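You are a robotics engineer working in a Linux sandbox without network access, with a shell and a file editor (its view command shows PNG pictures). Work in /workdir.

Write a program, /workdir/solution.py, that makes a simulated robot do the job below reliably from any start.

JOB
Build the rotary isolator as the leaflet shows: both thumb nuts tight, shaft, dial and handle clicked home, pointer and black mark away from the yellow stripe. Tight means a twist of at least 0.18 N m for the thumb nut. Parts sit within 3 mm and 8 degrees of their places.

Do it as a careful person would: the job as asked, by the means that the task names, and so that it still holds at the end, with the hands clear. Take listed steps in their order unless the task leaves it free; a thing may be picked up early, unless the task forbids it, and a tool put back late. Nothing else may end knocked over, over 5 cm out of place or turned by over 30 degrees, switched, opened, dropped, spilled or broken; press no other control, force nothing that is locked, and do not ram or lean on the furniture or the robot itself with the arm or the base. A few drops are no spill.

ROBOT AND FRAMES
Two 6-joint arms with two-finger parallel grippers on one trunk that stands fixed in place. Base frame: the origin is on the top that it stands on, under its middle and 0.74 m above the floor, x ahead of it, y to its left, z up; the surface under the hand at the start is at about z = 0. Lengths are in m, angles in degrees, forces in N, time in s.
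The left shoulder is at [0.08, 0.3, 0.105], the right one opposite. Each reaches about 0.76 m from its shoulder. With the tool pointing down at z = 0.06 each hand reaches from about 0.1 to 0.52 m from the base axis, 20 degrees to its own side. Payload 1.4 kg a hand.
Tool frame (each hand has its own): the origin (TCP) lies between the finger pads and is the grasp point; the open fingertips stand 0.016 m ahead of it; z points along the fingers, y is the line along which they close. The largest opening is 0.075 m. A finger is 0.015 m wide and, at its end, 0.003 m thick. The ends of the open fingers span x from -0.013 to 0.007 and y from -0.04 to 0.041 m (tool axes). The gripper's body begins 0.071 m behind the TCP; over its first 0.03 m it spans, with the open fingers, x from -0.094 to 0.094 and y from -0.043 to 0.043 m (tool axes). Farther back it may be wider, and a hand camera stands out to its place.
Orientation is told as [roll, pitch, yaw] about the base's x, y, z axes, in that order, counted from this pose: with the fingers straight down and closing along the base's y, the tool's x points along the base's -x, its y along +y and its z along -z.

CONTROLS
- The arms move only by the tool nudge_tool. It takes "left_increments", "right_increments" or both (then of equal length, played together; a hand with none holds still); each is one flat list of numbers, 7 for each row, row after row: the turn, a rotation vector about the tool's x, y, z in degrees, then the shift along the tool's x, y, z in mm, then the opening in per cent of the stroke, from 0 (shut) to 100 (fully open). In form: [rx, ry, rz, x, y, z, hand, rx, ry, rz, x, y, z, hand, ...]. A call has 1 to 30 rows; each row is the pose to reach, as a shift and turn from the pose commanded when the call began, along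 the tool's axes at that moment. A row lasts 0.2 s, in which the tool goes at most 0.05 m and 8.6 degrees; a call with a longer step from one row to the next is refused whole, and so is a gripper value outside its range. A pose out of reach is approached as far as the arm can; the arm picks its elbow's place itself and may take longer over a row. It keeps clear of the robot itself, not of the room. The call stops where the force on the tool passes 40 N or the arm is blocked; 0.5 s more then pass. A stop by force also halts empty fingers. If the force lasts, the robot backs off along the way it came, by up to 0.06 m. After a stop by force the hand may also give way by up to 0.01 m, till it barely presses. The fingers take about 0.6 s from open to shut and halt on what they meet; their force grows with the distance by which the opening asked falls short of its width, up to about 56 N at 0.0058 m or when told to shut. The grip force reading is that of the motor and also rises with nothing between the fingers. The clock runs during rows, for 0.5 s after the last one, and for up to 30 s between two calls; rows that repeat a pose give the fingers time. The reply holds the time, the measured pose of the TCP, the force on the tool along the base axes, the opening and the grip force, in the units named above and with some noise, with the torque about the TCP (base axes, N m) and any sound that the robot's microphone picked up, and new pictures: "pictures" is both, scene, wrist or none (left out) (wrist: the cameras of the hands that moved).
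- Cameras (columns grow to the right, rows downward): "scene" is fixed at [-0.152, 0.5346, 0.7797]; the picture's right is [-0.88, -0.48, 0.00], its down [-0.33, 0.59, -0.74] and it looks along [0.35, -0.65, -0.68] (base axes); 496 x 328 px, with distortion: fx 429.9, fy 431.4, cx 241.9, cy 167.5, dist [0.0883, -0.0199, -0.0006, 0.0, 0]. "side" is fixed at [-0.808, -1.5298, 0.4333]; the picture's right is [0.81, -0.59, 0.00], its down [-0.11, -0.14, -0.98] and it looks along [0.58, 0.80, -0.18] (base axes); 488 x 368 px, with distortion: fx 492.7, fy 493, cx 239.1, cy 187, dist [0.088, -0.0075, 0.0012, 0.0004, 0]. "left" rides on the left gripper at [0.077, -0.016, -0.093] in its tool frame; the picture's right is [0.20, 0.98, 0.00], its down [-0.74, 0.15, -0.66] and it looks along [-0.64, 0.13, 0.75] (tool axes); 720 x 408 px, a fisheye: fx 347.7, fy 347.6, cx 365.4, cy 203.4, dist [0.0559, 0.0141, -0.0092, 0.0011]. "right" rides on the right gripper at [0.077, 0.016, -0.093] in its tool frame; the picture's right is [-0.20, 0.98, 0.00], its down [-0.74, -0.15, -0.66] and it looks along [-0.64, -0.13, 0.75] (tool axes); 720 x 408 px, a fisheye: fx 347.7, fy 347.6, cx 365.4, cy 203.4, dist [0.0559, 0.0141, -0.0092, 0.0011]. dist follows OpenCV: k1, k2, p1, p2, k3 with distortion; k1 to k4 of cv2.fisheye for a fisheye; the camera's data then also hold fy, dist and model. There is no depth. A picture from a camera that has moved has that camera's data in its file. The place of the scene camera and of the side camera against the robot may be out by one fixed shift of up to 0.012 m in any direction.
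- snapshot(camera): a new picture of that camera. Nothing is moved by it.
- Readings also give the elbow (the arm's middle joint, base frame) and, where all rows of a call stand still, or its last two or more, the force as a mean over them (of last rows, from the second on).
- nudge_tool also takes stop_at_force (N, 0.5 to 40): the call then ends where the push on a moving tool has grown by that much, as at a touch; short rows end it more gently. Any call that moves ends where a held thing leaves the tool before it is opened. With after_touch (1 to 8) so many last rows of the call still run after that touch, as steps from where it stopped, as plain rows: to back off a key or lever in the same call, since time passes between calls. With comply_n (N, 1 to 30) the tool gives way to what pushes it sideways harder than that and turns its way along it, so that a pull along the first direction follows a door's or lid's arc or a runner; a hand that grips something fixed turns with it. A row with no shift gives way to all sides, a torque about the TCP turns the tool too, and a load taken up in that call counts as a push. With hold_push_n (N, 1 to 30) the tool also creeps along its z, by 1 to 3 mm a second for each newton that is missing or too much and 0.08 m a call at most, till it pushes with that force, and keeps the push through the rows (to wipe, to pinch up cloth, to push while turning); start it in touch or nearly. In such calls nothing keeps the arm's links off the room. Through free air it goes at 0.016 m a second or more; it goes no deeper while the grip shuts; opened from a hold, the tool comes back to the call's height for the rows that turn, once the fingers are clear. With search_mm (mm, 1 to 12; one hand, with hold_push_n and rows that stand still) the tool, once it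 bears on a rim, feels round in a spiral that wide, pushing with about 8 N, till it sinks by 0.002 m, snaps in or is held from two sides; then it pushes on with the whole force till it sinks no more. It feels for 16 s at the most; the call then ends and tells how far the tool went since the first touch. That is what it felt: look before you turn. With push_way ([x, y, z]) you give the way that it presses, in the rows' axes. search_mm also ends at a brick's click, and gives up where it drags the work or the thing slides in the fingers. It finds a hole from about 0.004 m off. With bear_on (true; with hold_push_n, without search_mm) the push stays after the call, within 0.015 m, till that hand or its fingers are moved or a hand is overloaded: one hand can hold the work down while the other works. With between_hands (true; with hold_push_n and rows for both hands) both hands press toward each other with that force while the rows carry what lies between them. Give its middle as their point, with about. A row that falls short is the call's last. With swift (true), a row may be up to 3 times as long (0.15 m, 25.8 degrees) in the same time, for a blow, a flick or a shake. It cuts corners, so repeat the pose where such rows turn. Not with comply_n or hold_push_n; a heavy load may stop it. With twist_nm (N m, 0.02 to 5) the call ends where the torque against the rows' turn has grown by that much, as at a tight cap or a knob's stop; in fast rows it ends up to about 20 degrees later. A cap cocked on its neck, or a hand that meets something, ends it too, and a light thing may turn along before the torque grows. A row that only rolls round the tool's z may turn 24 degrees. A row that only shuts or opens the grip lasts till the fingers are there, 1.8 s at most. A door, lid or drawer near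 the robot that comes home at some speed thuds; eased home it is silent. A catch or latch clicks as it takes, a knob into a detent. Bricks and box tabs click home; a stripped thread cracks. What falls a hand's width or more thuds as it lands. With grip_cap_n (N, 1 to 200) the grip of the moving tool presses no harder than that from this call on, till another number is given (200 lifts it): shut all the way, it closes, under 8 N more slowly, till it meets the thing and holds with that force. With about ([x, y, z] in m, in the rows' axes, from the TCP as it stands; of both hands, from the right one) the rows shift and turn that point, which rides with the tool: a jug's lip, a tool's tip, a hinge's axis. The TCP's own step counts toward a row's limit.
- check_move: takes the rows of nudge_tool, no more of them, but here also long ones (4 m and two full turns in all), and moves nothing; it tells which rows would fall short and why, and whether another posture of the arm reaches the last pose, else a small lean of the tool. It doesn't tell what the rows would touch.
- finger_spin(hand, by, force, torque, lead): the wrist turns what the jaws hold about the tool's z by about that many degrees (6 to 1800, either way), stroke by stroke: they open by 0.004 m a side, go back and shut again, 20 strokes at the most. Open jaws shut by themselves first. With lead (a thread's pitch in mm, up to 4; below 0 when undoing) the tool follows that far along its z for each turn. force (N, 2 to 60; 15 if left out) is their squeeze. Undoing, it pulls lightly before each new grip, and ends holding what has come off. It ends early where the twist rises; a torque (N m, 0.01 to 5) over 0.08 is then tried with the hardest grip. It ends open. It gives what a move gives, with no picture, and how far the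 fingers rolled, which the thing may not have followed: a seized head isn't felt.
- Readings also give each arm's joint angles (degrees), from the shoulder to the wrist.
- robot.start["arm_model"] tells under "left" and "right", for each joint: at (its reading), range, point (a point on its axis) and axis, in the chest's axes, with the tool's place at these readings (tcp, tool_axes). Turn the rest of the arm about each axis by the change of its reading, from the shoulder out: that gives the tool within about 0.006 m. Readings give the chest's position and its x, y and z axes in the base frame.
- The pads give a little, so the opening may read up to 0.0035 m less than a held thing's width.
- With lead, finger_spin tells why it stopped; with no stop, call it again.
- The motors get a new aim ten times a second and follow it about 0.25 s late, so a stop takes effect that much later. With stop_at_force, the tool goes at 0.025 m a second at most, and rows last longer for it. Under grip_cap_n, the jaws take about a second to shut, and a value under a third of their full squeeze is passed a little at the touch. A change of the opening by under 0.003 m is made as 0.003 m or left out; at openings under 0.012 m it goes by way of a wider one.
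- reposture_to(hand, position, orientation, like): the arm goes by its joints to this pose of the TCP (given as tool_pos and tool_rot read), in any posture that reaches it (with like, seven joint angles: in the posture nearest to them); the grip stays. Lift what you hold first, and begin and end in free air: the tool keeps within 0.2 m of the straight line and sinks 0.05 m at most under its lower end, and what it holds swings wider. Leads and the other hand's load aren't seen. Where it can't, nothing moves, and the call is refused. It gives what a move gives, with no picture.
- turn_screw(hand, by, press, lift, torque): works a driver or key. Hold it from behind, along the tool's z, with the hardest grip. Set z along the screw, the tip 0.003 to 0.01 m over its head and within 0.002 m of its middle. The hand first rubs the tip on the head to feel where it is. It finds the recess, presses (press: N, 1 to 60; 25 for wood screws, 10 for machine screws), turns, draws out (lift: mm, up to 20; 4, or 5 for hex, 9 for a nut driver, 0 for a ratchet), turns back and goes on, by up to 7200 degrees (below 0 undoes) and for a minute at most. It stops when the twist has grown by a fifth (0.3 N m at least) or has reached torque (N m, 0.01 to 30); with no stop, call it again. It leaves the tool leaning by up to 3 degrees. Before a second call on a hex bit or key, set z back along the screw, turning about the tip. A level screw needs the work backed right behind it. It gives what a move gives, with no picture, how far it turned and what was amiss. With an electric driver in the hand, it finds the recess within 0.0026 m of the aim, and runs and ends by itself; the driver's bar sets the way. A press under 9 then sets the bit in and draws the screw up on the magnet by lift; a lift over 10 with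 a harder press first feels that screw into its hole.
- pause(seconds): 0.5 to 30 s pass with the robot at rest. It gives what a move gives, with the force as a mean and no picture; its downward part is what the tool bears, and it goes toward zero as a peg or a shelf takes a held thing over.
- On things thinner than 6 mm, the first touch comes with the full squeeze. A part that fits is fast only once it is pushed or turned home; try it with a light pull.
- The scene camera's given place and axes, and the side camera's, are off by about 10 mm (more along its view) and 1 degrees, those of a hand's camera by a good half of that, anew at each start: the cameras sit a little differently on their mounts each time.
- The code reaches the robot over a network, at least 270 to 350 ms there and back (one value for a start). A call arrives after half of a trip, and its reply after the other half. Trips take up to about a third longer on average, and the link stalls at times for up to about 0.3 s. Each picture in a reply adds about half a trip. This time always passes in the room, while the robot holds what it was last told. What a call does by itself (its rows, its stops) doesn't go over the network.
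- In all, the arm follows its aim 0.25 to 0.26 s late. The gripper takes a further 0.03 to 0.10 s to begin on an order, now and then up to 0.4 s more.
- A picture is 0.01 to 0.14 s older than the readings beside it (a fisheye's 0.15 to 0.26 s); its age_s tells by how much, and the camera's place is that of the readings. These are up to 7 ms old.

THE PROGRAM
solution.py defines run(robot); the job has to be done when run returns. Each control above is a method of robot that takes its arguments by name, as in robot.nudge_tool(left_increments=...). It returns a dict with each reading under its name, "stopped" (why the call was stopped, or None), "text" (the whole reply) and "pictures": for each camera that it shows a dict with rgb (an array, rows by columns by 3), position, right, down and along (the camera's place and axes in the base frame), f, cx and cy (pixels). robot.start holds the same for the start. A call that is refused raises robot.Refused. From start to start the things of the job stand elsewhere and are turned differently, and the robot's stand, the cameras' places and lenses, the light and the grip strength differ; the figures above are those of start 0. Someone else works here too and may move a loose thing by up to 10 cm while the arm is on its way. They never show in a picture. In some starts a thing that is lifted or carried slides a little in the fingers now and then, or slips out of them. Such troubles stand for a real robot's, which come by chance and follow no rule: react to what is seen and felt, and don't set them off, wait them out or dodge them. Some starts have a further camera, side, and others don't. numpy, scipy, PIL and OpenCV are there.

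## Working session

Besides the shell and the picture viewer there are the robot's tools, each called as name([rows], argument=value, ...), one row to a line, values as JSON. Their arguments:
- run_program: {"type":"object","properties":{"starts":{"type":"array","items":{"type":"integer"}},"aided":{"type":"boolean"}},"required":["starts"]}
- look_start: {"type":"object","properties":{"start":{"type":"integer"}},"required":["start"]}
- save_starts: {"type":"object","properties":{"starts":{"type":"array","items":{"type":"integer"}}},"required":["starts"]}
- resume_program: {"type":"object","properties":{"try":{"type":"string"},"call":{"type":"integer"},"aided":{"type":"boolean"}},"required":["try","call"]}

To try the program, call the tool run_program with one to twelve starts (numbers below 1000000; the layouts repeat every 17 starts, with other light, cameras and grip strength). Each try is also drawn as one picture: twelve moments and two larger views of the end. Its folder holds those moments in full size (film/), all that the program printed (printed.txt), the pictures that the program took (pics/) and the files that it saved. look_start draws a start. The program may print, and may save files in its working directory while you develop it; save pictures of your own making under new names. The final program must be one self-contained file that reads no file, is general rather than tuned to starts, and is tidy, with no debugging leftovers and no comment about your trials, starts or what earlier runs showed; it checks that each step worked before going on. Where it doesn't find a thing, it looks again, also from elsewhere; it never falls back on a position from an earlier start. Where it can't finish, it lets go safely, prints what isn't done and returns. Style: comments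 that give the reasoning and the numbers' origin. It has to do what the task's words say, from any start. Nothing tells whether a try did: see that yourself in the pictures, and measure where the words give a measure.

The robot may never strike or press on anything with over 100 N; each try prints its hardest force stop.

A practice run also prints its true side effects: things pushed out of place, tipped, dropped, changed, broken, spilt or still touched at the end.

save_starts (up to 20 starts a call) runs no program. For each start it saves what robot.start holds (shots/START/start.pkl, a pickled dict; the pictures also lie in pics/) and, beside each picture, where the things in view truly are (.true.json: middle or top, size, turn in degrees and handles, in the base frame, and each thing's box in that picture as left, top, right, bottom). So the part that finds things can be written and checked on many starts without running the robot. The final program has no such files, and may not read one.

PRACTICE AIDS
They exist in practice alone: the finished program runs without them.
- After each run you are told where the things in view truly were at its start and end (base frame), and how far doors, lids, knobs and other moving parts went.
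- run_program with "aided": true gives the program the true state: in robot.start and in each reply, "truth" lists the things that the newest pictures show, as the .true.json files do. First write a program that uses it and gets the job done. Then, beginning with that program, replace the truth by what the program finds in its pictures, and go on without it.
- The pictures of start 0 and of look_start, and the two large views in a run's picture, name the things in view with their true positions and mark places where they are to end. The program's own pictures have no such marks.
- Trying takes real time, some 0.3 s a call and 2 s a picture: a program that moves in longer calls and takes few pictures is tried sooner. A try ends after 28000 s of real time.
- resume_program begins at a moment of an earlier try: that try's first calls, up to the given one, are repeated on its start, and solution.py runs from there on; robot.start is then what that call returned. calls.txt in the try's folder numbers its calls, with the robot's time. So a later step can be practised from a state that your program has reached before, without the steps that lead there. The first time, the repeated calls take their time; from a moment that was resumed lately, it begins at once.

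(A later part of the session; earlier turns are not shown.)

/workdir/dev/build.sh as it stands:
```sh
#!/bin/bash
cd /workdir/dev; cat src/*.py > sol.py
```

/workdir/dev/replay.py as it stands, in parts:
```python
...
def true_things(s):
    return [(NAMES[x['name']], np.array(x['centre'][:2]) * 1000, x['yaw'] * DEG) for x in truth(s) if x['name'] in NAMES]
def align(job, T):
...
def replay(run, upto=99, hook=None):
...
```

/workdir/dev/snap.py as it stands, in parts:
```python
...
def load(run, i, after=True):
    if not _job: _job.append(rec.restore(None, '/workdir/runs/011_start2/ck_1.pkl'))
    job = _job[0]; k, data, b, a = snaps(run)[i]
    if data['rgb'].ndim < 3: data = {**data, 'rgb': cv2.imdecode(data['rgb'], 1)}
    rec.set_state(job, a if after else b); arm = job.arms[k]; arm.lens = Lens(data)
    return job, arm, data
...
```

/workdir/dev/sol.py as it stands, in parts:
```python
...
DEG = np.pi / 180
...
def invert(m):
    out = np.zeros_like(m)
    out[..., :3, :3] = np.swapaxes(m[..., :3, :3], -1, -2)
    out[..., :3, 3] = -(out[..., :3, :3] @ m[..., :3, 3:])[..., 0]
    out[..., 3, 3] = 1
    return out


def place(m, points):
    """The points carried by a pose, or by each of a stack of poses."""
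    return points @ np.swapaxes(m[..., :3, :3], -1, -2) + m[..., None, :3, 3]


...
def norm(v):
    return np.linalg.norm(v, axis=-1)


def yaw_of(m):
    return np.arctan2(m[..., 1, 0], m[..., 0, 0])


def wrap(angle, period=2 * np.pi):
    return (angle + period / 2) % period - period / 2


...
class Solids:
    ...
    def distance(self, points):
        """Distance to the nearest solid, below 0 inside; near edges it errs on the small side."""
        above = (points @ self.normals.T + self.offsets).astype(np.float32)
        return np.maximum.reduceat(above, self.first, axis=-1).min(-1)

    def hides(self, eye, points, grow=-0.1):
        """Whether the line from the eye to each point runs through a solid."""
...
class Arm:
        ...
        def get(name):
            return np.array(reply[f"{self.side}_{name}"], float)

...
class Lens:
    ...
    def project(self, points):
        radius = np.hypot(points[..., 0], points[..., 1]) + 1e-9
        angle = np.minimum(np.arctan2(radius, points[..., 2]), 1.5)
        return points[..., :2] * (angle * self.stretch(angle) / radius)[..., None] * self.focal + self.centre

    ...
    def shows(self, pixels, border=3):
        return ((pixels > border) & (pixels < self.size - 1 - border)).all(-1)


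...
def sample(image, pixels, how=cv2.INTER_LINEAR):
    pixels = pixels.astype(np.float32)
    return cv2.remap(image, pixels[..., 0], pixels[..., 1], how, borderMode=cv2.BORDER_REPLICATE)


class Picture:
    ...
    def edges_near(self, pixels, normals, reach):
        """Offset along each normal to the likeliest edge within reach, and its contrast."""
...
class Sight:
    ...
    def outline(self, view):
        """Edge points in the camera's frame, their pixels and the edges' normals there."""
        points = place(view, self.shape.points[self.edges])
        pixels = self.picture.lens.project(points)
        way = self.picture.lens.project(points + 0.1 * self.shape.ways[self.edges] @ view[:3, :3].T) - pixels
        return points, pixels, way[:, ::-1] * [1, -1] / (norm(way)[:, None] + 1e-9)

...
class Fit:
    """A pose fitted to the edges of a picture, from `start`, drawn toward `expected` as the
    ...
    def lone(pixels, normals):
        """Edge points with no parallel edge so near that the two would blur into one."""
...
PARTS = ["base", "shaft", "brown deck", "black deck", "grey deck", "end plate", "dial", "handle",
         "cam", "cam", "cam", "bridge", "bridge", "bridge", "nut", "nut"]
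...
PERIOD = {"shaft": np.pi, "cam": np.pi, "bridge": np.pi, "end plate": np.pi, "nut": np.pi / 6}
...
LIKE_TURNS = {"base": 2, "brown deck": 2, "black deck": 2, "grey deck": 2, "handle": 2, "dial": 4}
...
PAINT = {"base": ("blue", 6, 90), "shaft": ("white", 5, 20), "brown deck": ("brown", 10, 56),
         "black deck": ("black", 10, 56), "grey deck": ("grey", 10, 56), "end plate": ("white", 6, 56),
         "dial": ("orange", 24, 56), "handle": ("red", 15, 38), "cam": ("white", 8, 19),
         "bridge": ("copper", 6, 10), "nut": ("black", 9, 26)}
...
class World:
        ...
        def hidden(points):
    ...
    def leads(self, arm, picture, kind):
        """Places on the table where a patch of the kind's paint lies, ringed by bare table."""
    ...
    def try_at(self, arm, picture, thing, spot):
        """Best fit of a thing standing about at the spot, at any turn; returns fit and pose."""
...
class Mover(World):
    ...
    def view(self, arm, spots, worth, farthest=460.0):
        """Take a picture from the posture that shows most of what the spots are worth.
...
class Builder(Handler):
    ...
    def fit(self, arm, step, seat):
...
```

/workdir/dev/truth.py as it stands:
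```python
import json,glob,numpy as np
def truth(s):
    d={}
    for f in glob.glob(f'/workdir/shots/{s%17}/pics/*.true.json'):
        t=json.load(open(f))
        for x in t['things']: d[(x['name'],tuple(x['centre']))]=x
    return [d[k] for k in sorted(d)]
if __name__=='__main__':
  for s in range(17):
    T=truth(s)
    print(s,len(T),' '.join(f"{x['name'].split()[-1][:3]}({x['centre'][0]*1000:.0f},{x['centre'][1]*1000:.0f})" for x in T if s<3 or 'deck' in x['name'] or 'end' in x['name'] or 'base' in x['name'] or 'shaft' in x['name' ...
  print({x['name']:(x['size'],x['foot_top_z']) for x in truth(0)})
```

```bash
cd /workdir/dev; nproc; free -m; cat > ds.py <<'EOF'
"""collect all candidate fits of the survey pictures with features and labels"""
import sys, copy, replay, rec, pickle, time
from sol import *
def features(job, arm, fit):
    s = fit.sight; pic, shape = s.picture, s.shape
    points, pixels, normals = s.outline(fit.view)
    off, c = pic.edges_near(pixels, normals, 2); lone = Fit.lone(pixels, normals)
    # which edges are outline against the background
    eye = invert(fit.view)[:3, 3]; sides = []
    for sg in (1, -1):
        rays = pic.lens.rays(pixels + sg * 2.5 * normals) * 2000
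        sides.append(shape.hides(eye, place(invert(fit.view), rays)))
    sil = sides[0] != sides[1]; outw = np.where(sides[0], -1, 1)[:, None] * normals
    col = lambda p: sample(pic.colours, p[None])[0]
    tab = lambda p: sample(pic.table.astype(np.float32), p[None])[0]
    ring = place(fit.view, shape.ring[~shape.hides(eye, shape.ring, 1.5)])
    rp = pic.lens.project(ring[~s.hidden(ring)]); rp = rp[pic.lens.shows(rp)]
    sk = pic.lens.project(place(fit.view, shape.skin[s.skin]))
    return dict(off=off.astype(np.float16), c=c.astype(np.float16), lone=lone, sil=sil, out=col(pixels + 3.5 * outw).astype(np.float16), ins=col(pixels - 2 * outw).astype(np.float16),
                tout=tab(pixels + 3.5 * outw).astype(np.float16), tin=tab(pixels - 2 * outw).astype(np.float16),
                ring=tab(rp) if len(rp) else np.zeros(0), ringc=col(rp) if len(rp) else np.zeros((0, 3)), skin=col(sk).astype(np.float16) if len(sk) else np.zeros((0, 3)), skinc=shape.skin_colours[s.skin],
                pixels=pixels.astype(np.float16), m=fit.merit, e=fit.edge_merit, b=fit.body_merit, k=fit.mark_merit, share=s.share, r=norm(fit.view[:3, 3]), marks=s.shows_marks)
def hook(job, arm, picture, i):
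    g = cv2.GaussianBlur(picture.rgb, (0, 0), 0.7); sl = norm(g[:, 2:] - g[:, :-2]) / 2
    noise = float(np.median(sl[picture.table[:, 1:-1]])) if picture.table.any() else 0
    cov = job.belief.covariance.copy(); poses = [t.pose for t in job.things]
    for kind in dict.fromkeys(PARTS):
        for t in job.things: t.pose = None
        spots = job.leads(arm, picture, kind)
        thing = next(t for t in job.things if t.kind == kind); misses = thing.misses
        for spot in spots:
            for t, p in zip(job.things, poses):
                t.pose = None if p is None or t is thing or t.shape.distance(place(invert(p), spot[None] + [0, 0, 3]))[0] < 6 else p
            try: fit, at = job.try_at(arm, picture, thing, spot)
            except np.linalg.LinAlgError: fit = None; print('linalg')
            if fit is not None and fit.merit:
                w = arm.tool @ arm.mount @ fit.view
                foot = w[:3, 3]; eye = (arm.tool @ arm.mount)[:3, 3]; foot = foot - (foot - eye) * foot[2] / (foot[2] - eye[2])
                ROWS.append(dict(kind=kind, pic=i, side=arm.side, at=foot[:2], yaw=yaw_of(w), noise=noise, **features(job, arm, fit)))
            job.belief.covariance = cov.copy()
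        thing.misses = misses
    for t, p in zip(job.things, poses): t.pose = p
    job.belief.covariance = cov
cv2.setNumThreads(1)
for run in sys.argv[1:]:
    ROWS = []; t0 = time.time(); rec.OUT[0] = open('/dev/null', 'w')
    job, n, m = replay.replay(run, hook=hook); T = replay.true_things(int(run.split('start')[1])); R, c = replay.align(job, T)
    for r in ROWS:
        p = R @ r['at'] + c; k, q, y = min(T, key=lambda x: norm(x[1] - p))
        r.update(run=run, near=k[0], d=norm(q - p), dyaw=wrap(r['yaw'] + np.arctan2(R[1, 0], R[0, 0]) - y, PERIOD.get(r['kind'], 2 * np.pi)) / DEG, same=r['kind'] in k)
    pickle.dump(ROWS, open(f'/tmp/ds_{run}.pkl', 'wb')); print(run, len(ROWS), round(time.time() - t0), flush=True)
EOF
bash build.sh; export OMP_NUM_THREADS=1 OPENBLAS_NUM_THREADS=1; (cd ../runs; ls -d 025_start1 025_start13 025_start15 027_*) | while read r; do [ -s ../runs/$r/snaps.pkl ] && echo $r; done | xargs -P2 -n1 python ds.py
```

```text
2
               total        used        free      shared  buff/cache   available
Mem:            3984         324        3326          13         558        3660
Swap:              0           0           0
025_start1 620 72
025_start13 650 89
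027_start17 417 50
025_start15 768 88
027_start20 455 48
027_start18 664 75
027_start21 491 56
027_start23 343 48
027_start22 788 108
027_start24 395 49
027_start25 359 47
027_start26 591 65
027_start27 607 63
027_start28 392 43
```

```bash
cd /workdir/dev; cat > ds2.py <<'EOF'
import pickle, glob, numpy as np, sol
from sol import *
R = [r for f in sorted(glob.glob('/tmp/ds_*.pkl')) for r in pickle.load(open(f, 'rb'))]
for r in R:
    per = 360 / LIKE_TURNS.get(r['kind'], 1)
    dy = abs((r['dyaw'] + per / 2) % per - per / 2)
    r['true'] = r['same'] and r['d'] < 12 and (dy < 12 or r['kind'] == 'nut')
    r['off'], r['c'] = r['off'].astype(float), r['c'].astype(float)
    g = np.exp(-r['off'] ** 2); L = r['lone']; S = r['sil'] & L
    tr = lambda k: r['c'] ** 2 / (r['c'] ** 2 + k)
    r['e50'] = (tr(50) * g)[L].mean() if L.any() else 0; r['e10'] = (tr(10) * g)[L].mean() if L.any() else 0
    r['s50'] = (tr(50) * g)[S].mean() if S.any() else 0; r['s10'] = (tr(10) * g)[S].mean() if S.any() else 0
    r['rg'] = r['ring'].mean() if len(r['ring']) else 0
    r['to'] = r['tout'][r['sil']].astype(float).mean() if r['sil'].any() else 0
    r['ti'] = r['tin'][r['sil']].astype(float).mean() if r['sil'].any() else 1
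if __name__ == '__main__':
    print(len(R), sum(r['true'] for r in R))
    for run in sorted({r['run'] for r in R}):
        print(run, *[f"{s} noise {np.median([r['noise'] for r in R if r['run']==run and r['side']==s] or [0]):.2f} e {np.median([r['e'] for r in R if r['run']==run and r['side']==s and r['true']] or [0]):.2f} s10 {np.median([r['s10'] for r in R if r['run']==run and r['side']==s and r['true']] or [0]):.2f} b {np.median([r['b'] for r in R if r['run']==run and r['side']==s and r['true']] or [0]):.2f} rg {np.median([r['rg'] for r in R if r['run']==run and r['side']==s and r['true']] or [0]):.2f}  " for s in ('right', 'left')])
    for kind in dict.fromkeys(PARTS):
        for tv in (True, False):
            X = [r for r in R if r['kind'] == kind and r['true'] == tv and r['share'] > 0.6 and (tv or not (r['same'] and r['d'] < 25))]
            qs = (2, 10, 50) if tv else (50, 95, 99.5)
            print(f"{kind:10s} {'T' if tv else 'F'} {len(X):4d}", *[f"{k} " + '/'.join(f'{v*100:2.0f}' for v in np.percentile([r[k] for r in X], qs)) + ' ' for k in ('m', 'e', 'e10', 's50', 's10', 'b', 'k', 'rg', 'to', 'ti')] if X else '')
EOF
python ds2.py
```

```text
7540 905
025_start1 right noise 1.06 e 0.83 s10 0.91 b 0.86 rg 1.00   left noise 1.34 e 0.00 s10 0.00 b 0.00 rg 0.00  
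025_start13 right noise 0.87 e 0.77 s10 0.87 b 0.82 rg 1.00   left noise 1.17 e 0.66 s10 0.77 b 0.82 rg 1.00  
025_start15 right noise 1.06 e 0.84 s10 0.90 b 0.84 rg 1.00   left noise 1.25 e 0.81 s10 0.91 b 0.88 rg 1.00  
027_start17 right noise 0.89 e 0.85 s10 0.91 b 0.85 rg 1.00   left noise 0.91 e 0.81 s10 0.89 b 0.83 rg 1.00  
027_start18 right noise 0.77 e 0.81 s10 0.87 b 0.79 rg 1.00   left noise 0.87 e 0.88 s10 0.89 b 0.76 rg 1.00  
027_start20 right noise 0.85 e 0.82 s10 0.89 b 0.83 rg 1.00   left noise 0.70 e 0.74 s10 0.97 b 0.88 rg 1.00  
027_start21 right noise 0.89 e 0.83 s10 0.89 b 0.82 rg 1.00   left noise 0.00 e 0.00 s10 0.00 b 0.00 rg 0.00  
027_start22 right noise 0.85 e 0.75 s10 0.78 b 0.82 rg 1.00   left noise 1.49 e 0.69 s10 0.86 b 0.84 rg 1.00  
027_start23 right noise 1.21 e 0.79 s10 0.88 b 0.81 rg 1.00   left noise 0.00 e 0.00 s10 0.00 b 0.00 rg 0.00  
027_start24 right noise 0.70 e 0.81 s10 0.90 b 0.73 rg 1.00   left noise 0.67 e 0.70 s10 0.87 b 0.83 rg 1.00  
027_start25 right noise 0.66 e 0.84 s10 0.90 b 0.79 rg 1.00   left noise 0.77 e 0.79 s10 0.87 b 0.85 rg 1.00  
027_start26 right noise 1.21 e 0.82 s10 0.89 b 0.82 rg 1.00   left noise 0.00 e 0.00 s10 0.00 b 0.00 rg 0.00  
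027_start27 right noise 0.66 e 0.84 s10 0.90 b 0.80 rg 1.00   left noise 0.93 e 0.80 s10 0.87 b 0.83 rg 1.00  
027_start28 right noise 0.79 e 0.83 s10 0.90 b 0.79 rg 1.00   left noise 0.77 e 0.77 s10 0.83 b 0.78 rg 1.00  
base       T   41 m 67/69/78  e 52/59/67  e10 61/66/72  s50 44/52/65  s10 52/62/71  b 71/74/84  k 79/87/95  rg 85/96/100  to 81/91/99  ti  1/ 2/11 
base       F  248 m 38/79/82  e 27/69/75  e10 39/74/80  s50 23/68/82  s10 37/74/85  b 43/85/89  k 58/98/100  rg 72/100/100  to 57/100/100  ti 38/100/100 
shaft      T   40 m 68/72/76  e 61/65/75  e10 69/71/79  s50 57/66/75  s10 62/71/80  b 73/75/84  k 59/60/67  rg 97/100/100  to 74/83/100  ti 32/47/57 
shaft      F  782 m 55/66/72  e 31/50/68  e10 42/59/73  s50 29/52/64  s10 41/61/72  b 91/98/99  k 73/78/79  rg 42/100/100  to 35/100/100  ti 18/76/86 
brown deck T   55 m 68/78/84  e 58/68/79  e10 66/75/84  s50 60/83/89  s10 65/85/92  b 29/80/87  k 70/85/91  rg 92/96/100  to 88/91/98  ti  0/ 0/ 0 
brown deck F   88 m 40/52/58  e 27/45/51  e10 39/54/59  s50 37/59/65  s10 46/67/75  b 33/68/77  k 66/100/100  rg 50/100/100  to 37/88/97  ti 13/50/75 
black deck T   67 m 52/54/72  e 56/62/73  e10 62/71/79  s50 48/61/86  s10 63/73/89  b 25/28/77  k 47/53/73  rg 80/100/100  to 83/99/100  ti  0/ 6/23 
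black deck F  403 m 42/52/58  e 29/48/58  e10 41/57/65  s50 39/70/82  s10 49/76/87  b 73/90/95  k 21/72/100  rg 47/89/100  to 36/77/92  ti  8/44/61 
grey deck  T   66 m 59/62/73  e 61/63/74  e10 67/73/81  s50 48/58/72  s10 63/73/83  b 25/34/88  k 29/54/70  rg 85/100/100  to 89/99/100  ti  0/ 2/14 
grey deck  F  580 m 42/55/59  e 29/47/58  e10 41/56/65  s50 37/66/76  s10 48/73/83  b 67/91/95  k 26/98/100  rg 49/100/100  to 36/91/100  ti  6/47/64 
end plate  T   49 m 77/79/82  e 69/77/82  e10 73/80/85  s50 72/76/88  s10 76/81/90  b 76/82/90  k 61/66/72  rg 100/100/100  to 99/100/100  ti  0/ 1/ 9 
end plate  F  533 m 47/60/63  e 30/44/50  e10 42/54/59  s50 41/65/82  s10 50/72/84  b 75/95/97  k 60/76/78  rg 42/95/100  to 30/83/96  ti  1/38/68 
dial       T   58 m 73/77/86  e 71/82/89  e10 76/85/92  s50 67/81/89  s10 73/84/92  b 48/65/95  k 53/64/77  rg 98/100/100  to 54/83/94  ti  0/ 0/ 0 
dial       F   71 m 55/64/73  e 48/69/72  e10 56/74/77  s50 53/78/84  s10 61/82/88  b 51/63/83  k 80/97/98  rg 69/100/100  to 55/85/97  ti 19/43/63 
handle     T   53 m 64/71/80  e 45/62/72  e10 52/65/77  s50 54/71/82  s10 58/72/84  b 71/78/90  k 46/69/87  rg 79/98/100  to 47/86/93  ti  0/ 0/ 0 
handle     F  415 m 37/47/52  e 31/44/53  e10 42/54/60  s50 33/48/58  s10 43/57/64  b 28/34/41  k 71/98/99  rg 57/90/100  to 45/69/79  ti 15/47/62 
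cam        T  122 m 64/68/77  e 71/78/86  e10 75/80/89  s50 64/72/84  s10 70/78/88  b 53/58/78  k 33/39/55  rg 88/100/100  to 87/99/100  ti  0/ 0/ 8 
cam        F  886 m 47/55/61  e 34/50/62  e10 45/60/66  s50 40/56/69  s10 49/64/73  b 89/97/99  k 23/33/86  rg 45/100/100  to 28/90/100  ti  0/22/51 
bridge     T  163 m 64/71/85  e 65/73/83  e10 67/77/85  s50 69/78/87  s10 73/81/89  b 29/47/80  k 89/95/98  rg 95/100/100  to 91/95/98  ti  0/ 0/ 0 
bridge     F  704 m 50/61/71  e 48/67/75  e10 57/72/80  s50 53/75/83  s10 62/80/87  b 47/93/98  k 51/97/99  rg 43/94/100  to 31/71/87  ti  0/40/55 
nut        T   99 m 60/67/73  e 74/80/86  e10 78/84/89  s50 77/87/91  s10 78/88/92  b 48/56/66  k 38/45/53  rg 99/100/100  to 98/100/100  ti  3/12/36 
nut        F  862 m 53/61/65  e 29/42/49  e10 41/52/61  s50 31/48/58  s10 43/57/65  b 85/97/99  k 68/78/79  rg 47/79/100  to 35/61/84  ti  6/33/52 
```

```bash
cd /workdir/dev; cat > ds3.py <<'EOF'
from ds2 import *
from collections import defaultdict, Counter
from replay import true_things
# deck colours by order in truth are unknown here: the best body merit among the three decides
P = defaultdict(list)
for r in R: P[r['run'], r['pic']].append(r)
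def winners(ok, score):
    out = []
    for X in P.values():
        won = []
        for r in sorted(filter(ok, X), key=lambda r: -score(r)):
            if all(norm(r['at'] - w['at']) > 0.5 * (PAINT[r['kind']][2] + PAINT[w['kind']][2]) + 5 for w in won): won.append(r)
        out += won
    return out
def report(name, ok, score, show=True):
    W = winners(ok, score); F = [w for w in W if not w['true']]
    print(name, 'true', dict(Counter(w['kind'] for w in W if w['true'])), 'false', len(F))
    for w in F if show else []: print('    ', w['run'], w['pic'], w['kind'], 'near', w['near'], f"d={w['d']:.0f} dy={w['dyaw']:.0f} r={w['r']:.0f}", *[f"{k}={w[k]:.2f}" for k in ('m', 'e', 'e10', 'b', 'k', 'rg', 'to', 'ti', 'share')], w['at'].round())
if __name__ == '__main__':
    report('all', lambda r: r['true'], lambda r: r['m'], False)
    report('old', lambda r: r['m'] > .65 and r['e'] > .66 and r['share'] > .6 and r['rg'] > .5, lambda r: r['m'])
    report('new', lambda r: r['m'] > .6 and r['e10'] > .58 and r['share'] > .6 and r['rg'] > .75, lambda r: r['m'] + .5 * r['e10'] + .5 * r['rg'])
EOF
python ds3.py | cut -c1-200
```

```text
all true {'dial': 69, 'bridge': 173, 'end plate': 64, 'handle': 60, 'shaft': 41, 'base': 53, 'black deck': 54, 'brown deck': 60, 'grey deck': 55, 'cam': 125, 'nut': 100} false 0
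old true {'bridge': 156, 'end plate': 48, 'handle': 42, 'shaft': 33, 'brown deck': 50, 'dial': 57, 'grey deck': 35, 'base': 22, 'cam': 117, 'nut': 95, 'black deck': 36} false 36
     025_start15 2 shaft near dial d=127 dy=77 r=397 m=0.71 e=0.69 e10=0.74 b=0.80 k=0.64 rg=0.61 to=0.20 ti=0.01 share=1.00 [ 482. -296.]
     025_start15 3 base near shaft d=85 dy=-4 r=296 m=0.81 e=0.74 e10=0.81 b=0.85 k=0.94 rg=1.00 to=1.00 ti=0.04 share=0.89 [302. -45.]
     025_start15 4 base near shaft d=85 dy=-4 r=367 m=0.79 e=0.69 e10=0.74 b=0.88 k=0.94 rg=1.00 to=1.00 ti=0.08 share=1.00 [301. -44.]
     025_start15 6 base near shaft d=85 dy=-5 r=325 m=0.80 e=0.69 e10=0.74 b=0.86 k=0.98 rg=1.00 to=1.00 ti=0.08 share=1.00 [301. -44.]
     027_start21 2 base near shaft d=127 dy=-20 r=413 m=0.81 e=0.71 e10=0.73 b=0.87 k=0.96 rg=1.00 to=0.97 ti=0.30 share=1.00 [ 293. -142.]
     027_start21 3 base near shaft d=131 dy=-19 r=364 m=0.79 e=0.71 e10=0.75 b=0.83 k=0.93 rg=1.00 to=1.00 ti=0.00 share=0.83 [ 294. -146.]
     027_start21 5 base near shaft d=127 dy=-19 r=490 m=0.78 e=0.69 e10=0.72 b=0.88 k=0.86 rg=1.00 to=1.00 ti=0.13 share=0.92 [ 295. -143.]
     027_start21 6 base near shaft d=129 dy=-19 r=399 m=0.80 e=0.72 e10=0.75 b=0.86 k=0.90 rg=1.00 to=0.99 ti=0.08 share=1.00 [ 293. -144.]
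     027_start21 12 cam near cam d=2 dy=14 r=471 m=0.68 e=0.85 e10=0.89 b=0.69 k=0.26 rg=1.00 to=0.99 ti=0.09 share=1.00 [ 436. -425.]
     027_start22 2 cam near cam d=36 dy=7 r=350 m=0.78 e=0.78 e10=0.81 b=0.96 k=0.50 rg=1.00 to=0.99 ti=0.00 share=1.00 [ 329. -321.]
     027_start22 2 dial near cam d=28 dy=-80 r=335 m=0.77 e=0.70 e10=0.74 b=0.91 k=0.73 rg=1.00 to=1.00 ti=0.02 share=0.73 [ 255. -308.]
     027_start22 2 cam near cam d=37 dy=4 r=321 m=0.76 e=0.82 e10=0.83 b=0.89 k=0.39 rg=1.00 to=1.00 ti=0.00 share=1.00 [ 250. -369.]
     027_start22 2 nut near nut d=32 dy=12 r=362 m=0.66 e=0.70 e10=0.75 b=0.68 k=0.54 rg=1.00 to=1.00 ti=0.40 share=1.00 [ 398. -432.]
     027_start22 3 brown deck near brown deck d=14 dy=1 r=335 m=0.83 e=0.78 e10=0.82 b=0.87 k=0.92 rg=1.00 to=0.99 ti=0.00 share=0.97 [162. -81.]
     027_start22 3 bridge near bridge d=14 dy=-1 r=359 m=0.82 e=0.80 e10=0.83 b=0.74 k=1.00 rg=1.00 to=0.99 ti=0.01 share=1.00 [156.   3.]
     027_start22 4 bridge near bridge d=13 dy=-2 r=376 m=0.79 e=0.77 e10=0.79 b=0.69 k=0.99 rg=1.00 to=0.96 ti=0.00 share=1.00 [ 158. -282.]
     027_start22 5 bridge near bridge d=24 dy=-3 r=365 m=0.84 e=0.80 e10=0.82 b=0.80 k=0.98 rg=1.00 to=0.93 ti=0.00 share=1.00 [ 148. -277.]
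     027_start22 5 cam near cam d=21 dy=-1 r=349 m=0.71 e=0.67 e10=0.70 b=0.89 k=0.52 rg=1.00 to=0.99 ti=0.00 share=0.67 [ 252. -317.]
     027_start22 5 bridge near bridge d=16 dy=0 r=319 m=0.65 e=0.76 e10=0.79 b=0.26 k=0.97 rg=1.00 to=0.88 ti=0.00 share=1.00 [ 214. -421.]
     027_start23 2 base near nut d=91 dy=-8 r=377 m=0.79 e=0.66 e10=0.72 b=0.90 k=0.97 rg=1.00 to=1.00 ti=0.14 share=0.97 [ 276. -200.]
     027_start23 4 bridge near bridge d=20 dy=-4 r=384 m=0.88 e=0.89 e10=0.91 b=0.80 k=1.00 rg=1.00 to=0.99 ti=0.00 share=1.00 [ 328. -517.]
     027_start23 6 base near nut d=88 dy=-8 r=393 m=0.78 e=0.69 e10=0.75 b=0.85 k=0.92 rg=1.00 to=1.00 ti=0.09 share=0.96 [ 279. -202.]
     027_start24 2 base near cam d=102 dy=-36 r=339 m=0.80 e=0.72 e10=0.76 b=0.83 k=0.97 rg=1.00 to=1.00 ti=0.15 share=0.89 [ 296. -160.]
     027_start24 3 bridge near dial d=9 dy=-0 r=493 m=0.70 e=0.78 e10=0.83 b=0.97 k=0.11 rg=0.86 to=0.32 ti=0.00 share=0.61 [173. -91.]
     027_start24 4 base near cam d=100 dy=-35 r=322 m=0.78 e=0.68 e10=0.74 b=0.83 k=0.96 rg=0.89 to=0.82 ti=0.04 share=0.95 [ 293. -160.]
     027_start24 10 shaft near brown deck d=36 dy=2 r=290 m=0.77 e=0.68 e10=0.76 b=0.94 k=0.75 rg=0.56 to=0.31 ti=0.00 share=1.00 [270. 207.]
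     027_start25 9 dial near brown deck d=1 dy=-90 r=290 m=0.66 e=0.69 e10=0.75 b=0.38 k=0.97 rg=0.72 to=0.35 ti=0.00 share=0.65 [189. 109.]
     027_start26 2 black deck near brown deck d=15 dy=-3 r=409 m=0.80 e=0.85 e10=0.89 b=0.76 k=0.75 rg=1.00 to=0.99 ti=0.30 share=0.91 [191. -98.]
     027_start27 2 base near shaft d=82 dy=-13 r=400 m=0.82 e=0.75 e10=0.78 b=0.88 k=0.93 rg=0.98 to=1.00 ti=0.16 share=1.00 [ 263. -143.]
     027_start27 5 base near shaft d=84 dy=-13 r=483 m=0.79 e=0.73 e10=0.75 b=0.89 k=0.80 rg=0.98 to=0.94 ti=0.16 share=0.95 [ 262. -144.]
     027_start27 6 base near shaft d=86 dy=-13 r=303 m=0.84 e=0.78 e10=0.81 b=0.84 k=0.99 rg=1.00 to=0.98 ti=0.04 share=0.92 [ 260. -147.]
     027_start27 16 base near shaft d=87 dy=-13 r=395 m=0.80 e=0.69 e10=0.71 b=0.87 k=0.98 rg=1.00 to=0.98 ti=0.09 share=0.86 [ 260. -147.]
     027_start28 2 base near cam d=101 dy=-10 r=366 m=0.82 e=0.75 e10=0.79 b=0.87 k=0.91 rg=1.00 to=1.00 ti=0.10 share=1.00 [ 288. -146.]
     027_start28 2 shaft near nut d=100 dy=88 r=349 m=0.71 e=0.69 e10=0.73 b=0.79 k=0.64 rg=0.61 to=0.16 ti=0.00 share=1.00 [ 469. -356.]
     027_start28 3 base near cam d=99 dy=-10 r=426 m=0.80 e=0.70 e10=0.73 b=0.89 k=0.89 rg=1.00 to=0.97 ti=0.20 share=1.00 [ 291. -145.]
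     027_start28 4 base near cam d=100 dy=-10 r=318 m=0.77 e=0.71 e10=0.76 b=0.79 k=0.91 rg=0.88 to=0.92 ti=0.04 share=0.91 [ 289. -147.]
new true {'bridge': 160, 'end plate': 49, 'handle': 49, 'shaft': 40, 'base': 40, 'brown deck': 53, 'dial': 58, 'grey deck': 45, 'cam': 120, 'nut': 96, 'black deck': 41} false 47
     025_start15 3 base near shaft d=85 dy=-4 r=296 m=0.81 e=0.74 e10=0.81 b=0.85 k=0.94 rg=1.00 to=1.00 ti=0.04 share=0.89 [302. -45.]
     025_start15 4 base near shaft d=85 dy=-4 r=367 m=0.79 e=0.69 e10=0.74 b=0.88 k=0.94 rg=1.00 to=1.00 ti=0.08 share=1.00 [301. -44.]
     025_start15 6 base near shaft d=85 dy=-5 r=325 m=0.80 e=0.69 e10=0.74 b=0.86 k=0.98 rg=1.00 to=1.00 ti=0.08 share=1.00 [301. -44.]
     027_start20 7 bridge near brown deck d=38 dy=3 r=396 m=0.61 e=0.66 e10=0.75 b=0.30 k=0.92 rg=1.00 to=0.56 ti=0.03 share=0.64 [326. -21.]
     027_start21 2 base near shaft d=127 dy=-20 r=413 m=0.81 e=0.71 e10=0.73 b=0.87 k=0.96 rg=1.00 to=0.97 ti=0.30 share=1.00 [ 293. -142.]
     027_start21 3 base near shaft d=131 dy=-19 r=364 m=0.79 e=0.71 e10=0.75 b=0.83 k=0.93 rg=1.00 to=1.00 ti=0.00 share=0.83 [ 294. -146.]
     027_start21 5 base near shaft d=127 dy=-19 r=490 m=0.78 e=0.69 e10=0.72 b=0.88 k=0.86 rg=1.00 to=1.00 ti=0.13 share=0.92 [ 295. -143.]
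     027_start21 6 base near shaft d=129 dy=-19 r=399 m=0.80 e=0.72 e10=0.75 b=0.86 k=0.90 rg=1.00 to=0.99 ti=0.08 share=1.00 [ 293. -144.]
     027_start21 6 dial near brown deck d=20 dy=-91 r=483 m=0.64 e=0.70 e10=0.76 b=0.33 k=0.95 rg=1.00 to=0.41 ti=0.40 share=0.61 [155. -53.]
     027_start21 12 cam near cam d=2 dy=14 r=471 m=0.68 e=0.85 e10=0.89 b=0.69 k=0.26 rg=1.00 to=0.99 ti=0.09 share=1.00 [ 436. -425.]
     027_start22 2 cam near cam d=36 dy=7 r=350 m=0.78 e=0.78 e10=0.81 b=0.96 k=0.50 rg=1.00 to=0.99 ti=0.00 share=1.00 [ 329. -321.]
     027_start22 2 cam near cam d=37 dy=4 r=321 m=0.76 e=0.82 e10=0.83 b=0.89 k=0.39 rg=1.00 to=1.00 ti=0.00 share=1.00 [ 250. -369.]
     027_start22 2 dial near cam d=28 dy=-80 r=335 m=0.77 e=0.70 e10=0.74 b=0.91 k=0.73 rg=1.00 to=1.00 ti=0.02 share=0.73 [ 255. -308.]
     027_start22 2 nut near nut d=32 dy=12 r=362 m=0.66 e=0.70 e10=0.75 b=0.68 k=0.54 rg=1.00 to=1.00 ti=0.40 share=1.00 [ 398. -432.]
     027_start22 3 brown deck near brown deck d=14 dy=1 r=335 m=0.83 e=0.78 e10=0.82 b=0.87 k=0.92 rg=1.00 to=0.99 ti=0.00 share=0.97 [162. -81.]
     027_start22 3 bridge near bridge d=14 dy=-1 r=359 m=0.82 e=0.80 e10=0.83 b=0.74 k=1.00 rg=1.00 to=0.99 ti=0.01 share=1.00 [156.   3.]
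     027_start22 3 shaft near shaft d=21 dy=3 r=365 m=0.73 e=0.57 e10=0.62 b=0.97 k=0.77 rg=1.00 to=0.96 ti=0.61 share=1.00 [350.   1.]
     027_start22 3 black deck near brown deck d=21 dy=3 r=408 m=0.65 e=0.62 e10=0.69 b=0.71 k=0.61 rg=1.00 to=1.00 ti=0.54 share=1.00 [394.  88.]
     027_start22 3 cam near cam d=40 dy=-22 r=408 m=0.61 e=0.66 e10=0.67 b=0.80 k=0.19 rg=1.00 to=0.98 ti=0.00 share=1.00 [ 472. -186.]
     027_start22 4 bridge near bridge d=13 dy=-2 r=376 m=0.79 e=0.77 e10=0.79 b=0.69 k=0.99 rg=1.00 to=0.96 ti=0.00 share=1.00 [ 158. -282.]
     027_start22 4 cam near cam d=13 dy=7 r=430 m=0.65 e=0.72 e10=0.77 b=0.75 k=0.32 rg=1.00 to=1.00 ti=0.10 share=1.00 [ 332. -290.]
     027_start22 5 bridge near bridge d=24 dy=-3 r=365 m=0.84 e=0.80 e10=0.82 b=0.80 k=0.98 rg=1.00 to=0.93 ti=0.00 share=1.00 [ 148. -277.]
     027_start22 5 cam near cam d=21 dy=-1 r=349 m=0.71 e=0.67 e10=0.70 b=0.89 k=0.52 rg=1.00 to=0.99 ti=0.00 share=0.67 [ 252. -317.]
     027_start22 5 bridge near bridge d=16 dy=0 r=319 m=0.65 e=0.76 e10=0.79 b=0.26 k=0.97 rg=1.00 to=0.88 ti=0.00 share=1.00 [ 214. -421.]
     027_start22 8 end plate near end plate d=13 dy=-1 r=329 m=0.67 e=0.63 e10=0.69 b=0.79 k=0.63 rg=0.96 to=0.84 ti=0.22 share=0.90 [262. 195.]
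     027_start22 8 shaft near brown deck d=36 dy=-14 r=272 m=0.66 e=0.51 e10=0.62 b=0.88 k=0.70 rg=0.87 to=0.51 ti=0.06 share=0.90 [391. 326.]
     027_start22 14 nut near nut d=17 dy=-1 r=330 m=0.63 e=0.57 e10=0.60 b=0.75 k=0.60 rg=1.00 to=1.00 ti=0.28 share=1.00 [ 395. -496.]
     027_start22 15 bridge near dial d=20 dy=-90 r=412 m=0.72 e=0.55 e10=0.61 b=0.86 k=0.92 rg=0.76 to=0.38 ti=0.00 share=0.61 [ 251. -280.]
     027_start23 2 base near nut d=91 dy=-8 r=377 m=0.79 e=0.66 e10=0.72 b=0.90 k=0.97 rg=1.00 to=1.00 ti=0.14 share=0.97 [ 276. -200.]
     027_start23 3 base near nut d=88 dy=-8 r=322 m=0.76 e=0.60 e10=0.69 b=0.89 k=0.98 rg=1.00 to=1.00 ti=0.05 share=1.00 [ 279. -198.]
     027_start23 4 bridge near bridge d=20 dy=-4 r=384 m=0.88 e=0.89 e10=0.91 b=0.80 k=1.00 rg=1.00 to=0.99 ti=0.00 share=1.00 [ 328. -517.]
     027_start23 5 base near nut d=86 dy=-8 r=304 m=0.76 e=0.64 e10=0.69 b=0.83 k=0.94 rg=1.00 to=0.99 ti=0.00 share=0.99 [ 281. -205.]
     027_start23 6 base near nut d=88 dy=-8 r=393 m=0.78 e=0.69 e10=0.75 b=0.85 k=0.92 rg=1.00 to=1.00 ti=0.09 share=0.96 [ 279. -202.]
     027_start23 9 base near nut d=89 dy=-8 r=345 m=0.71 e=0.52 e10=0.61 b=0.89 k=0.95 rg=1.00 to=1.00 ti=0.01 share=0.76 [ 278. -203.]
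     027_start24 2 base near cam d=102 dy=-36 r=339 m=0.80 e=0.72 e10=0.76 b=0.83 k=0.97 rg=1.00 to=1.00 ti=0.15 share=0.89 [ 296. -160.]
     027_start24 3 bridge near dial d=9 dy=-0 r=493 m=0.70 e=0.78 e10=0.83 b=0.97 k=0.11 rg=0.86 to=0.32 ti=0.00 share=0.61 [173. -91.]
     027_start24 4 base near cam d=100 dy=-35 r=322 m=0.78 e=0.68 e10=0.74 b=0.83 k=0.96 rg=0.89 to=0.82 ti=0.04 share=0.95 [ 293. -160.]
     027_start25 2 dial near brown deck d=37 dy=-90 r=514 m=0.60 e=0.64 e10=0.70 b=0.47 k=0.71 rg=0.95 to=0.51 ti=0.27 share=0.97 [201.  74.]
     027_start26 2 black deck near brown deck d=15 dy=-3 r=409 m=0.80 e=0.85 e10=0.89 b=0.76 k=0.75 rg=1.00 to=0.99 ti=0.30 share=0.91 [191. -98.]
     027_start27 2 base near shaft d=82 dy=-13 r=400 m=0.82 e=0.75 e10=0.78 b=0.88 k=0.93 rg=0.98 to=1.00 ti=0.16 share=1.00 [ 263. -143.]
     027_start27 5 base near shaft d=84 dy=-13 r=483 m=0.79 e=0.73 e10=0.75 b=0.89 k=0.80 rg=0.98 to=0.94 ti=0.16 share=0.95 [ 262. -144.]
     027_start27 6 base near shaft d=86 dy=-13 r=303 m=0.84 e=0.78 e10=0.81 b=0.84 k=0.99 rg=1.00 to=0.98 ti=0.04 share=0.92 [ 260. -147.]
     027_start27 16 base near shaft d=87 dy=-13 r=395 m=0.80 e=0.69 e10=0.71 b=0.87 k=0.98 rg=1.00 to=0.98 ti=0.09 share=0.86 [ 260. -147.]
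     027_start28 2 base near cam d=101 dy=-10 r=366 m=0.82 e=0.75 e10=0.79 b=0.87 k=0.91 rg=1.00 to=1.00 ti=0.10 share=1.00 [ 288. -146.]
     027_start28 3 base near cam d=99 dy=-10 r=426 m=0.80 e=0.70 e10=0.73 b=0.89 k=0.89 rg=1.00 to=0.97 ti=0.20 share=1.00 [ 291. -145.]
     027_start28 4 base near cam d=100 dy=-10 r=318 m=0.77 e=0.71 e10=0.76 b=0.79 k=0.91 rg=0.88 to=0.92 ti=0.04 share=0.91 [ 289. -147.]
     027_start28 7 base near cam d=100 dy=-10 r=379 m=0.73 e=0.65 e10=0.68 b=0.81 k=0.79 rg=1.00 to=0.90 ti=0.13 share=0.94 [ 290. -147.]
```

```bash
cd /workdir/dev; cat > ds4.py <<'EOF'
from ds3 import *
for r in R: r['true'] = r['true'] or (r['same'] and r['d'] < 45 and r['to'] > .8) or (r['kind'] == 'base' and r['k'] > .75 and r['b'] > .75 and r['e'] > .5)
sc = lambda r: r['m'] + .5 * min(r['to'], .85)
report('all', lambda r: r['true'] and r['share'] > .6, lambda r: r['m'], False)
for th, sh in ((1.02, .6), (0.95, .6), (1.02, .45)):
    report(f'new {th} {sh}', lambda r: sc(r) > th and r['e'] > .5 and r['b'] > .42 and r['share'] > sh, sc)
for r in R:
    if r['run'] == '027_start18' and r['kind'] == 'black deck' and r['m'] > .65: print(r['pic'], r['at'].round(), *[f"{k}={r[k]:.2f}" for k in ('m', 'e', 'b', 'k', 'rg', 'to', 'ti', 'share')])
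EOF
python ds4.py | cut -c1-200
```

```text
all true {'bridge': 168, 'end plate': 50, 'handle': 53, 'shaft': 41, 'base': 64, 'black deck': 45, 'brown deck': 54, 'dial': 58, 'grey deck': 46, 'cam': 129, 'nut': 101} false 0
new 1.02 0.6 true {'bridge': 155, 'end plate': 50, 'handle': 49, 'shaft': 41, 'base': 62, 'brown deck': 54, 'dial': 57, 'grey deck': 45, 'cam': 126, 'nut': 98, 'black deck': 43} false 2
     027_start17 7 shaft near brown deck d=48 dy=5 r=467 m=0.68 e=0.53 e10=0.61 b=0.90 k=0.72 rg=0.42 to=0.75 ti=0.43 share=0.62 [268. 178.]
     027_start22 2 dial near cam d=28 dy=-80 r=335 m=0.77 e=0.70 e10=0.74 b=0.91 k=0.73 rg=1.00 to=1.00 ti=0.02 share=0.73 [ 255. -308.]
new 0.95 0.6 true {'bridge': 155, 'end plate': 50, 'handle': 50, 'shaft': 41, 'base': 62, 'brown deck': 54, 'dial': 58, 'grey deck': 46, 'cam': 128, 'nut': 99, 'black deck': 43} false 2
     027_start17 7 shaft near brown deck d=48 dy=5 r=467 m=0.68 e=0.53 e10=0.61 b=0.90 k=0.72 rg=0.42 to=0.75 ti=0.43 share=0.62 [268. 178.]
     027_start22 2 dial near cam d=28 dy=-80 r=335 m=0.77 e=0.70 e10=0.74 b=0.91 k=0.73 rg=1.00 to=1.00 ti=0.02 share=0.73 [ 255. -308.]
new 1.02 0.45 true {'bridge': 160, 'end plate': 56, 'handle': 50, 'shaft': 42, 'base': 68, 'brown deck': 59, 'dial': 64, 'grey deck': 49, 'cam': 128, 'nut': 99, 'black deck': 49} false 3
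     027_start17 7 shaft near brown deck d=48 dy=5 r=467 m=0.68 e=0.53 e10=0.61 b=0.90 k=0.72 rg=0.42 to=0.75 ti=0.43 share=0.62 [268. 178.]
     027_start21 10 base near shaft d=129 dy=-19 r=349 m=0.70 e=0.55 e10=0.67 b=0.93 k=0.71 rg=0.84 to=0.88 ti=0.00 share=0.56 [ 293. -144.]
     027_start22 2 dial near cam d=28 dy=-80 r=335 m=0.77 e=0.70 e10=0.74 b=0.91 k=0.73 rg=1.00 to=1.00 ti=0.02 share=0.73 [ 255. -308.]
6 [ -10. -203.] m=0.90 e=0.87 b=0.94 k=0.94 rg=0.97 to=1.00 ti=0.45 share=0.39
```

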